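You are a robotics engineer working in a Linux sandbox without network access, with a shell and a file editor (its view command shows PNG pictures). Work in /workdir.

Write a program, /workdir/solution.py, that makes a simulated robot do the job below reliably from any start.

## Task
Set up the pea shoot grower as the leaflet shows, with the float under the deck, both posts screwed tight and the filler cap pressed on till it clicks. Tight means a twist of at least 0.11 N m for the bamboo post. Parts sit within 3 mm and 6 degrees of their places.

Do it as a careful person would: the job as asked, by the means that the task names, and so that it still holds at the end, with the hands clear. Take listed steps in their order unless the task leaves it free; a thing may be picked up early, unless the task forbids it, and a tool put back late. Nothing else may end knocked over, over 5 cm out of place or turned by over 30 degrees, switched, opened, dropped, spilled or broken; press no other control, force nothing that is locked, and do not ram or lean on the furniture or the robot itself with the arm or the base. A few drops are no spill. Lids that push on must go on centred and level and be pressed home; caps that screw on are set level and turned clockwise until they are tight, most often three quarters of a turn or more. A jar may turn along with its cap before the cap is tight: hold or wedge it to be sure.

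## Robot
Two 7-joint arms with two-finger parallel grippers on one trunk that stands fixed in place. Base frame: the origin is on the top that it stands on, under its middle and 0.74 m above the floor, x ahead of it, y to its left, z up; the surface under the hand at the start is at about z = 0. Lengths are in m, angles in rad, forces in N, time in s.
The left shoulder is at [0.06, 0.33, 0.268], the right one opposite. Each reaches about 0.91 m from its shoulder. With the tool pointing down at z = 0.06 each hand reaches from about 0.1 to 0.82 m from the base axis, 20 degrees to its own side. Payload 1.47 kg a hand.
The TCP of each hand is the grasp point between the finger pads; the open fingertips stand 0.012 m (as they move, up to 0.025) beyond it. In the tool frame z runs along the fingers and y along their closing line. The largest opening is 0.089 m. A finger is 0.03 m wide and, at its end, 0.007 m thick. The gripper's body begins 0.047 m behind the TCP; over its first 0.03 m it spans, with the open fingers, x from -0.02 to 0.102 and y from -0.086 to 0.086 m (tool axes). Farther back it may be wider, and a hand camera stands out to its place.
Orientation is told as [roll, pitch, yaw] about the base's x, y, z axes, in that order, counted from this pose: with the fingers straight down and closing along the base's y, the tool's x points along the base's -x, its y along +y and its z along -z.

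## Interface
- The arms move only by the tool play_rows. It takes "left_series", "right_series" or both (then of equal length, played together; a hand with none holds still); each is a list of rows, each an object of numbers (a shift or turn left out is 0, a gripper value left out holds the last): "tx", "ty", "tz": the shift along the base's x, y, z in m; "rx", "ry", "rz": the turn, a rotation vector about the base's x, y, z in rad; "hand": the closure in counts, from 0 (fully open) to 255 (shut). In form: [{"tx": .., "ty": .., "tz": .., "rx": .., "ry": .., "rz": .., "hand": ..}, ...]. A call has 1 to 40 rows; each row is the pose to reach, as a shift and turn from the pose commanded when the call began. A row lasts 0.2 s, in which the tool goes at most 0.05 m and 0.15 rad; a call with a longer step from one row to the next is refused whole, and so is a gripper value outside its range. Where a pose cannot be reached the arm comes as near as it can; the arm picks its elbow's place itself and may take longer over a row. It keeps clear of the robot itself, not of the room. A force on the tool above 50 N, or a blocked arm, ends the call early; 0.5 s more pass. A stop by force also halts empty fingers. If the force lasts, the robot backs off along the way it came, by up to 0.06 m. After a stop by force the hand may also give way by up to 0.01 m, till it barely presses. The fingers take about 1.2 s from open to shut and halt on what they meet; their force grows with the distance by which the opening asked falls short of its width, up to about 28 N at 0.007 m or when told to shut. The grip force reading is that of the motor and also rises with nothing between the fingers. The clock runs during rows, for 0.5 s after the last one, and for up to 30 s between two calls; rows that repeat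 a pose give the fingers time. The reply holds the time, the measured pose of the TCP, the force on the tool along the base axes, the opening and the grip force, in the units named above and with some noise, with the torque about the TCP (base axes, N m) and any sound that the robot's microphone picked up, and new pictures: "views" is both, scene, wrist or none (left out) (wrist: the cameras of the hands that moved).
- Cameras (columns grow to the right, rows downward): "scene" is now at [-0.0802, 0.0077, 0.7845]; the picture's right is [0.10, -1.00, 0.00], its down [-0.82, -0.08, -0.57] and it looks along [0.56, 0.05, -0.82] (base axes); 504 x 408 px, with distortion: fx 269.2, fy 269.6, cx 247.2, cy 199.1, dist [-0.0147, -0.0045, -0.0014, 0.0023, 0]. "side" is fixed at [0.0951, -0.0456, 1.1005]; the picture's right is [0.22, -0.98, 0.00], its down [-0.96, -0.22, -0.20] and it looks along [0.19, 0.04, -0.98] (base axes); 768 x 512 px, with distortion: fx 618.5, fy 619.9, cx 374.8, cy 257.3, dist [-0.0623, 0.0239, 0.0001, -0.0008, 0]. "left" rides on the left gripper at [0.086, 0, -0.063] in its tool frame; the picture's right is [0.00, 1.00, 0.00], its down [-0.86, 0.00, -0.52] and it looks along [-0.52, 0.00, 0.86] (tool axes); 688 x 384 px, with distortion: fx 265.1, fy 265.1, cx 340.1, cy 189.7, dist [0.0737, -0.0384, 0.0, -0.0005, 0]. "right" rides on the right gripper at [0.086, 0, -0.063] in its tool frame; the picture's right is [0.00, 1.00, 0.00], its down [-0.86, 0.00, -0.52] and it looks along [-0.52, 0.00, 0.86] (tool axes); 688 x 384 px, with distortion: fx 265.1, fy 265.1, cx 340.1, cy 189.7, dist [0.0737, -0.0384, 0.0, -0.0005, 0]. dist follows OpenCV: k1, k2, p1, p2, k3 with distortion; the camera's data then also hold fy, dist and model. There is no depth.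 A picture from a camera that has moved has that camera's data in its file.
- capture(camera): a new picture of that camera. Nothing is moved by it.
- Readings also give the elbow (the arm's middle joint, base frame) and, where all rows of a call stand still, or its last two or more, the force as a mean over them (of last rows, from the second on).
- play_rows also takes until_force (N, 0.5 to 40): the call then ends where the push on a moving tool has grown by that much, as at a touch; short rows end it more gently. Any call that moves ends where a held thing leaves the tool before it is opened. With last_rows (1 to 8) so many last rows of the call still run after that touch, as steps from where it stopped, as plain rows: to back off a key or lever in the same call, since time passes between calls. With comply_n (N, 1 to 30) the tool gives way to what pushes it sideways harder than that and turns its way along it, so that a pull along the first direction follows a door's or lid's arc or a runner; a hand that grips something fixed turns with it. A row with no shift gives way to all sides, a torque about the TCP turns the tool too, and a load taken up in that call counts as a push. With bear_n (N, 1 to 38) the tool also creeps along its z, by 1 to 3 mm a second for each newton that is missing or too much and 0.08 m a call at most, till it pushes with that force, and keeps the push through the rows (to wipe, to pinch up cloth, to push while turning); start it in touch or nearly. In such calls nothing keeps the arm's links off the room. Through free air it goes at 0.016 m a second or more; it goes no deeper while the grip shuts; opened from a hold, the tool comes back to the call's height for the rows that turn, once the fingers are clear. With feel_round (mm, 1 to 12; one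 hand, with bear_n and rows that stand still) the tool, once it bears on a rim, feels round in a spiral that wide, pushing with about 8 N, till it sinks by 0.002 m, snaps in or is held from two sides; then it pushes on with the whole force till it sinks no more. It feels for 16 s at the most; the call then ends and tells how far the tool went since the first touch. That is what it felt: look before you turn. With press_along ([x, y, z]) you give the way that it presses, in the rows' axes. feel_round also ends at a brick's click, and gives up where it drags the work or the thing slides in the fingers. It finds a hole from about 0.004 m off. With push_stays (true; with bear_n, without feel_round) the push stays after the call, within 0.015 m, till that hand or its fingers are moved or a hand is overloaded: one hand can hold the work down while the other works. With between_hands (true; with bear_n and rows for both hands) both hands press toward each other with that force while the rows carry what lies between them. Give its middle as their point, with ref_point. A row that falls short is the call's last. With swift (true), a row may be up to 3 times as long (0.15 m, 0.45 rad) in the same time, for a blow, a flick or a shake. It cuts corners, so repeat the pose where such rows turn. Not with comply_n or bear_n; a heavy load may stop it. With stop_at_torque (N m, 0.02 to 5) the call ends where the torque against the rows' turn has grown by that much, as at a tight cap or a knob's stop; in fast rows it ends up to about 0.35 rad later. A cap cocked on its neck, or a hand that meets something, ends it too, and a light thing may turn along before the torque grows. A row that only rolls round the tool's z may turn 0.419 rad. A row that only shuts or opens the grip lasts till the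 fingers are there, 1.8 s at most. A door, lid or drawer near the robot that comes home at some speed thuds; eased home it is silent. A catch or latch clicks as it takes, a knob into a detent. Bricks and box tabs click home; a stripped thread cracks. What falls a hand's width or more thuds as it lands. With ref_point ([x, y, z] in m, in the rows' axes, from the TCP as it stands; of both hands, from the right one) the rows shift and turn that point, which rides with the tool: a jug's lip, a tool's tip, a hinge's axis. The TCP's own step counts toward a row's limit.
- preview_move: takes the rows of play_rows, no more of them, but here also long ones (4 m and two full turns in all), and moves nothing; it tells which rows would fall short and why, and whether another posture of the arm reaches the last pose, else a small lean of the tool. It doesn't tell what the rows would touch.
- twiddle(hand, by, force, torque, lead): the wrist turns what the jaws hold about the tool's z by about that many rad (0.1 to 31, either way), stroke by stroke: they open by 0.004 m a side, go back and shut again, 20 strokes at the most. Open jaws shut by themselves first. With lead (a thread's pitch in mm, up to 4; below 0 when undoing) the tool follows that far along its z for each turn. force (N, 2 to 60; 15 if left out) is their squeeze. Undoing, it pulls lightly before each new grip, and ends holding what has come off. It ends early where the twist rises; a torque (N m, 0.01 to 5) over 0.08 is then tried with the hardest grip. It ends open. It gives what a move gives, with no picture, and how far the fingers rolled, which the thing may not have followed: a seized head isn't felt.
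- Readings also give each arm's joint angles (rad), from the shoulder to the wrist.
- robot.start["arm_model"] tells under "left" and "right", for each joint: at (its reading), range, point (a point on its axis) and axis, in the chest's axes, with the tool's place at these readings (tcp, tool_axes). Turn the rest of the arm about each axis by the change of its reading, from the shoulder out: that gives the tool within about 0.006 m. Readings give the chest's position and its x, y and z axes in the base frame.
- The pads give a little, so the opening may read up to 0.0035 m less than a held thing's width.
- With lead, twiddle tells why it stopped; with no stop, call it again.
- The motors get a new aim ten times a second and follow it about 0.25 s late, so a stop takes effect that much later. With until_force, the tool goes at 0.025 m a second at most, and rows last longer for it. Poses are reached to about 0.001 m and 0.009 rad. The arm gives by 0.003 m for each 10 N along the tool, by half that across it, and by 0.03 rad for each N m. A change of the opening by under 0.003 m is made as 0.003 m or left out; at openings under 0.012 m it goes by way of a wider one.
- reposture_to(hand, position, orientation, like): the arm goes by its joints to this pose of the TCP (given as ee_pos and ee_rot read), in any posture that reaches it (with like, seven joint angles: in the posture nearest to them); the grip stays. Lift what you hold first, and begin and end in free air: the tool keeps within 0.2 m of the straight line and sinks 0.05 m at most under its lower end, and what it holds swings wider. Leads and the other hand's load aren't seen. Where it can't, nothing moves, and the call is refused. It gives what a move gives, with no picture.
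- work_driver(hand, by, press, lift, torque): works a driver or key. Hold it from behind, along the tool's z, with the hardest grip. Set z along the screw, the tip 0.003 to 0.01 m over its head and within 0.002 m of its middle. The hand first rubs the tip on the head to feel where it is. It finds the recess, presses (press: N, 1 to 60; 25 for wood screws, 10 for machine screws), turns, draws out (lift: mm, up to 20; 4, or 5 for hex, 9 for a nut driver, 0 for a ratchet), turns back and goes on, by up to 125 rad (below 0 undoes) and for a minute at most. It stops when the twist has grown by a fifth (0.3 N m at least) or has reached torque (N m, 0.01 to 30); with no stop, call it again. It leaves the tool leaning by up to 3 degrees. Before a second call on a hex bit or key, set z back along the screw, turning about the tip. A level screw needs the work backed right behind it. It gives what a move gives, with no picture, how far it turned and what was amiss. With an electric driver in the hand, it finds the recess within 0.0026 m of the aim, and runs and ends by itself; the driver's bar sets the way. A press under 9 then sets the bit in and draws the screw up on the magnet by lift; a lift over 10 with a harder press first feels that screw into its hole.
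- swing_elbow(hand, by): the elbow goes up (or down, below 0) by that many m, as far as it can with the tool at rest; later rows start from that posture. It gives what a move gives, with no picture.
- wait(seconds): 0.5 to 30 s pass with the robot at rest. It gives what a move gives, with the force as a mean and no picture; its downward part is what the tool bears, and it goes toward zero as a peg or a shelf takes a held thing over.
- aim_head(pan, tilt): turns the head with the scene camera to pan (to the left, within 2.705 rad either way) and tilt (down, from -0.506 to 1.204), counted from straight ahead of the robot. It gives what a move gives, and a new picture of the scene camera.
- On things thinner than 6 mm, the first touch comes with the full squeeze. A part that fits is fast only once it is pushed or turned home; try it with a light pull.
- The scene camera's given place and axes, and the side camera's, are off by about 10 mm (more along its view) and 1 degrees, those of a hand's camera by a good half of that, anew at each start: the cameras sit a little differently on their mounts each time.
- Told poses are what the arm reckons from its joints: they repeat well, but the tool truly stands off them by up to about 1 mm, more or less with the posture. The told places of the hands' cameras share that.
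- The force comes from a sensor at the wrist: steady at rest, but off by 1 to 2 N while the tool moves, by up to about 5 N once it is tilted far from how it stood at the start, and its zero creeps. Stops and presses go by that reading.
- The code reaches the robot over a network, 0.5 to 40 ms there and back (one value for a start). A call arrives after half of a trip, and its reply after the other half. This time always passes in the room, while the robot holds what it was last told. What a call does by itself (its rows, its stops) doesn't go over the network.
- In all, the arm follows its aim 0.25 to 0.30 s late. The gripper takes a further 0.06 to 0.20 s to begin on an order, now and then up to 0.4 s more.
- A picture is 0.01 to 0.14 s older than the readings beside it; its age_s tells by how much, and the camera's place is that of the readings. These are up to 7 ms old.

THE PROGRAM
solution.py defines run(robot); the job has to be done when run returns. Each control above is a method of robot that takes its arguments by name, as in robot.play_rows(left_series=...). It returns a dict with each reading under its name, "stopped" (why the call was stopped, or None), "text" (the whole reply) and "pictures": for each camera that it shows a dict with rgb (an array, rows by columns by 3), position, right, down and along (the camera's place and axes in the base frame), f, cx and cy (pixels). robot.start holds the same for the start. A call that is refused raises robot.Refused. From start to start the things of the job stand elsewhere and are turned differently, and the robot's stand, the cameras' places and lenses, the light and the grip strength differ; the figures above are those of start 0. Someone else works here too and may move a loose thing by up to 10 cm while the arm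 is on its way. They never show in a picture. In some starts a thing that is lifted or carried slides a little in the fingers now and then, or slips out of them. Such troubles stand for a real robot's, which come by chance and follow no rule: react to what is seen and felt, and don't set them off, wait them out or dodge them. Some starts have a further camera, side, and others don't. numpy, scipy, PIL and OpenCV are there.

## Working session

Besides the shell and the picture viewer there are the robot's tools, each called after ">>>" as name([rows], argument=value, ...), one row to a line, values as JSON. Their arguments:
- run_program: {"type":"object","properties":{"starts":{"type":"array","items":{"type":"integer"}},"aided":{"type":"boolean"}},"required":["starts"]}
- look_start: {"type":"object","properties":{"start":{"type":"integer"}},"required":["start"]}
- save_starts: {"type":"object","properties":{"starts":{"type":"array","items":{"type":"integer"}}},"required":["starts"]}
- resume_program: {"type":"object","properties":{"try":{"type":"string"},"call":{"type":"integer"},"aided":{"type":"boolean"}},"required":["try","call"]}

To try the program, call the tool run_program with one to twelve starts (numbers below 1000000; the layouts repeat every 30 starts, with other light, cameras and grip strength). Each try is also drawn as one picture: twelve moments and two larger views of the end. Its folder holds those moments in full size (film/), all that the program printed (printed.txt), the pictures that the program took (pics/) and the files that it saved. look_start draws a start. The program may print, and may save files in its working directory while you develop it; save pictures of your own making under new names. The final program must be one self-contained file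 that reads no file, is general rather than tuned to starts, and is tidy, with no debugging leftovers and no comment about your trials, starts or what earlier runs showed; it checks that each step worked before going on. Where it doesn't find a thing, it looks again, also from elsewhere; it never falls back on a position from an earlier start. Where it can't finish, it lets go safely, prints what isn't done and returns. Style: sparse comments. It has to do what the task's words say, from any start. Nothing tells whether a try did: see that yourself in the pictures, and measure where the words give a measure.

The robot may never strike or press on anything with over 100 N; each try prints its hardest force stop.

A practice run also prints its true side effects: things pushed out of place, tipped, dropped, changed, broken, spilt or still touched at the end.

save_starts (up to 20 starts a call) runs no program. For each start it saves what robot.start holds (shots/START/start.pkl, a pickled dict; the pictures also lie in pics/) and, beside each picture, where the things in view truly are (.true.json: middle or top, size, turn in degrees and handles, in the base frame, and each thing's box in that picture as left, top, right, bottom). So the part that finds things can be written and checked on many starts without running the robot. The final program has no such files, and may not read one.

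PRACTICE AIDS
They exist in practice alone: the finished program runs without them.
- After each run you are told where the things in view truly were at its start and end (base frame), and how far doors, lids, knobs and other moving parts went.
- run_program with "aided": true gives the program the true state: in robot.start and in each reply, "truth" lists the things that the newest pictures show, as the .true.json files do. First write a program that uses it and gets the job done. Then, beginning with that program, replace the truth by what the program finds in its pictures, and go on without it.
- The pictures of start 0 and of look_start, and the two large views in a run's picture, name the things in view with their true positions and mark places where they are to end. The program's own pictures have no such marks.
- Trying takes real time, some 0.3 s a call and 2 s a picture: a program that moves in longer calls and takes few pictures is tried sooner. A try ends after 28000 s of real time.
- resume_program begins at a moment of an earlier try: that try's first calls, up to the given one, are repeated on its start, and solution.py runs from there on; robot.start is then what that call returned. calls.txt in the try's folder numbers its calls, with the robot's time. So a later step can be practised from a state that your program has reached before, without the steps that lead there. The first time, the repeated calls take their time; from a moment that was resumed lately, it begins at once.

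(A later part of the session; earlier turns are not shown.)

View /workdir/runs/037_start141/film.png

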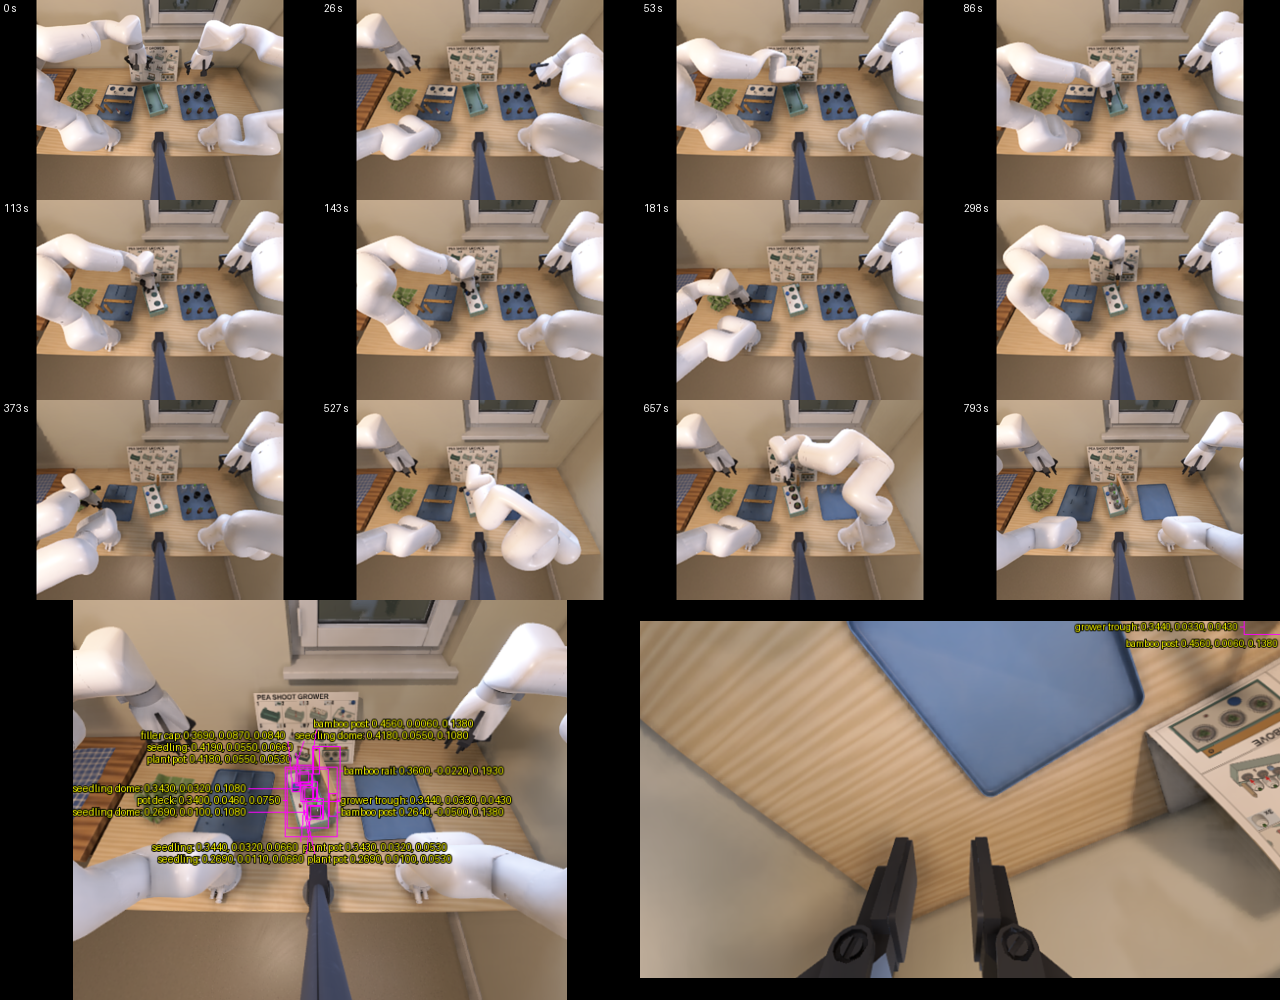

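```bash
cd /workdir && md5sum solution.py tmp/final_v7.py && wc -l solution.py && python3 -m py_compile solution.py && echo compiled; grep -nE "open\(|pickle|imwrite|imread|truth|np\.load|np\.save" solution.py; ls -d runs/037_*; for d in runs/037_*; do echo "== $d"; cat $d/printed.txt; done
```

```text
82d4a0e70dcb39b99913e919f1014833  solution.py
82d4a0e70dcb39b99913e919f1014833  tmp/final_v7.py
1239 solution.py
compiled
runs/037_start133
runs/037_start134
runs/037_start135
runs/037_start136
runs/037_start137
runs/037_start138
runs/037_start140
runs/037_start141
runs/037_start142
runs/037_start143
runs/037_start147
runs/037_start152
== runs/037_start133
filler cap: it is no longer where it was seen
filler cap: the fingers did not get there
== runs/037_start134
== runs/037_start135
dome: it is no longer where it was seen
== runs/037_start136
deck: it does not go onto its seat
post: its seat is not to be seen
== runs/037_start137
pot: it is no longer where it was seen
== runs/037_start138
== runs/037_start140
pot: it is no longer where it was seen
== runs/037_start141
post: its seat is not to be seen
post: it does not go onto its seat
== runs/037_start142
== runs/037_start143
== runs/037_start147
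== runs/037_start152
```

```bash
cd /workdir && ls runs/037_start136 && ls dev tmp | head -120
```

```text
calls.txt
film
film.png
pics
printed.txt
solution.py
dev:
ba1.py
ba2.py
base.py
build.py
cam.py
col.py
cond.sh
final.py
fing.py
fing2.py
head.py
kin.py
lib.py
log.sh
meas.py
mont.py
offs.py
part.sh
rect.py
sum.py
truth.py

tmp:
a.png
acc.py
an28.py
an34.py
b.png
c.png
c1.py
c2.py
c3.py
c4.py
c5.py
c6.py
c7.py
c8.py
c9.py
cands.pkl
capdome.pkl
col.pkl
col.py
d.png
d32.txt
d37.py
dg.py
dry.py
dry2.py
e1.py
e2.py
empty.py
final_v6.py
final_v7.py
ih.py
lost.py
m1.py
m2.py
m3.py
m4.py
m5.py
m6.py
mounts.pkl
ms.py
o29.py
pm.py
rk.py
rk2.py
rk3.py
sc.py
sd.py
sf.pkl
sf.py
sg.py
sh.py
si.py
side0.png
side1.png
side2.png
side3.png
side4.png
sj.py
sn.py
src_v1
src_v2
src_v3
src_v4
src_v5
src_v6
st.py
sv.py
sv2.py
sv3.py
t1.py
t2.py
t3.py
t4.py
t5.py
tail_drop.py
tail_drop2.py
tail_lost.py
tail_rim.py
tail_soft.py
tf.py
tot.py
v1.py
v114.py
v2.py
v3.py
v4.py
v68.py
vd.py
```

View /workdir/runs/037_start136/film.png

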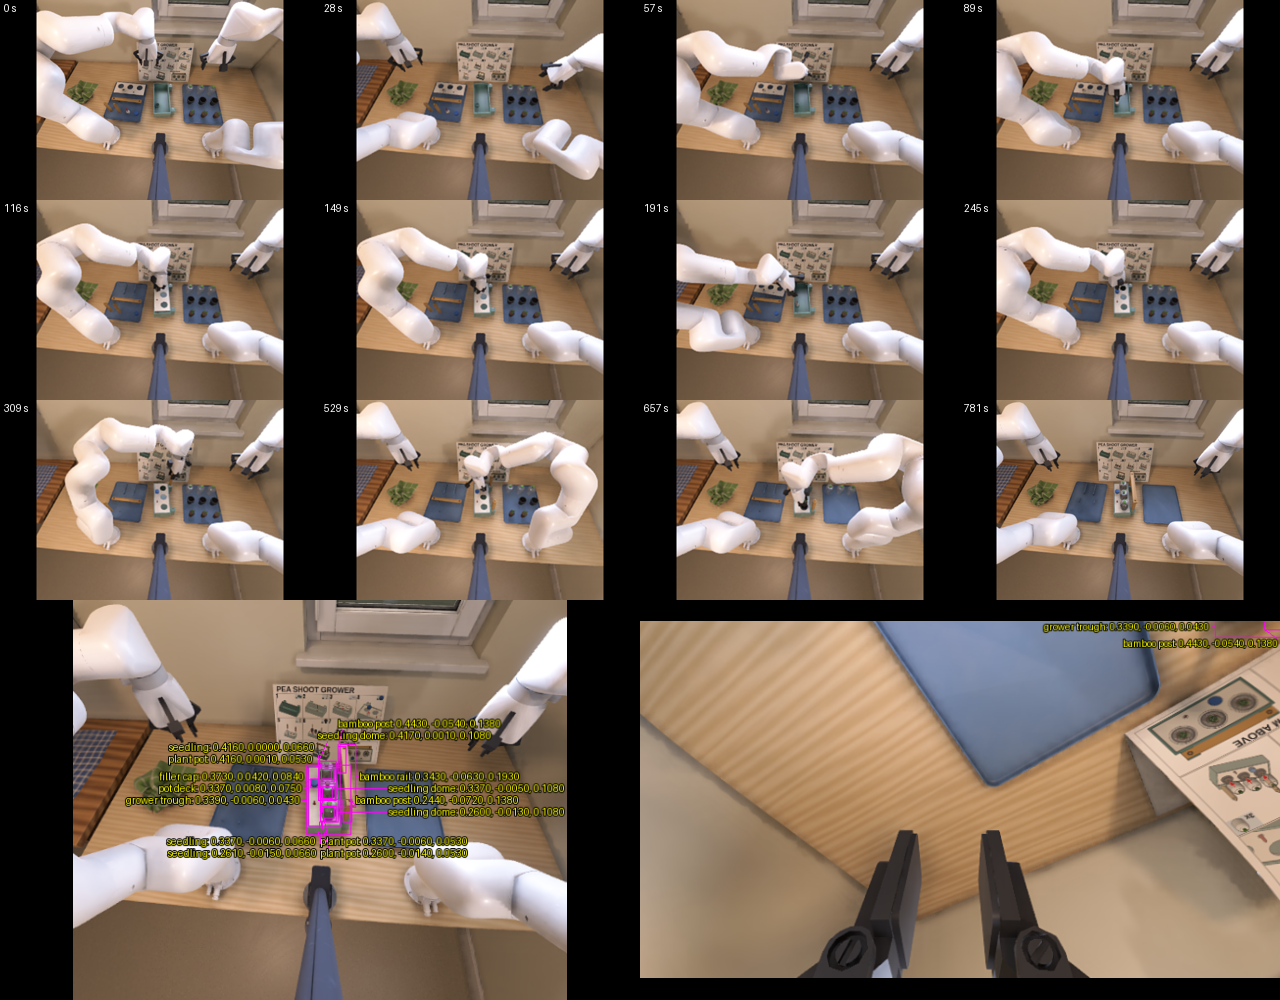

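```bash
cd /workdir && for d in runs/037_*; do cmp -s $d/solution.py solution.py && s=same || s=DIFF; echo "$d $s calls=$(wc -l < $d/calls.txt) twiddles=$(grep -c twiddle $d/calls.txt)"; done; grep -n "twiddle\|snap\|click" solution.py
```

```text
runs/037_start133 same calls=260 twiddles=2
runs/037_start134 same calls=229 twiddles=2
runs/037_start135 same calls=236 twiddles=2
runs/037_start136 same calls=267 twiddles=2
runs/037_start137 same calls=242 twiddles=2
runs/037_start138 same calls=231 twiddles=2
runs/037_start140 same calls=236 twiddles=2
runs/037_start141 same calls=274 twiddles=2
runs/037_start142 same calls=232 twiddles=2
runs/037_start143 same calls=231 twiddles=2
runs/037_start147 same calls=243 twiddles=2
runs/037_start152 same calls=228 twiddles=2
601:    def snapped(self, T, point=np.zeros(3)):
941:        arm, above = self.arm, self.arm.snapped(tool)
943:        arm.move(arm.snapped(tool), stride=0.004, until_force=4)
988:        return self.arm.snapped(tool, held[:3, 3])
1068:        """Presses the cap with the shut fingertips until it clicks."""
1069:        if "snap" not in self.arm.heard:
1075:            if "snap" not in arm.heard:
1078:        if "snap" not in arm.heard:
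1079:            raise Failed("it did not click")
1087:        reply = arm.read(self.robot.twiddle(hand=arm.side, by=28.8, force=30, torque=0.17, lead=1.25))
1091:            arm.read(self.robot.twiddle(hand=arm.side, by=-post.turned - 2, force=30, lead=-1.25))
```

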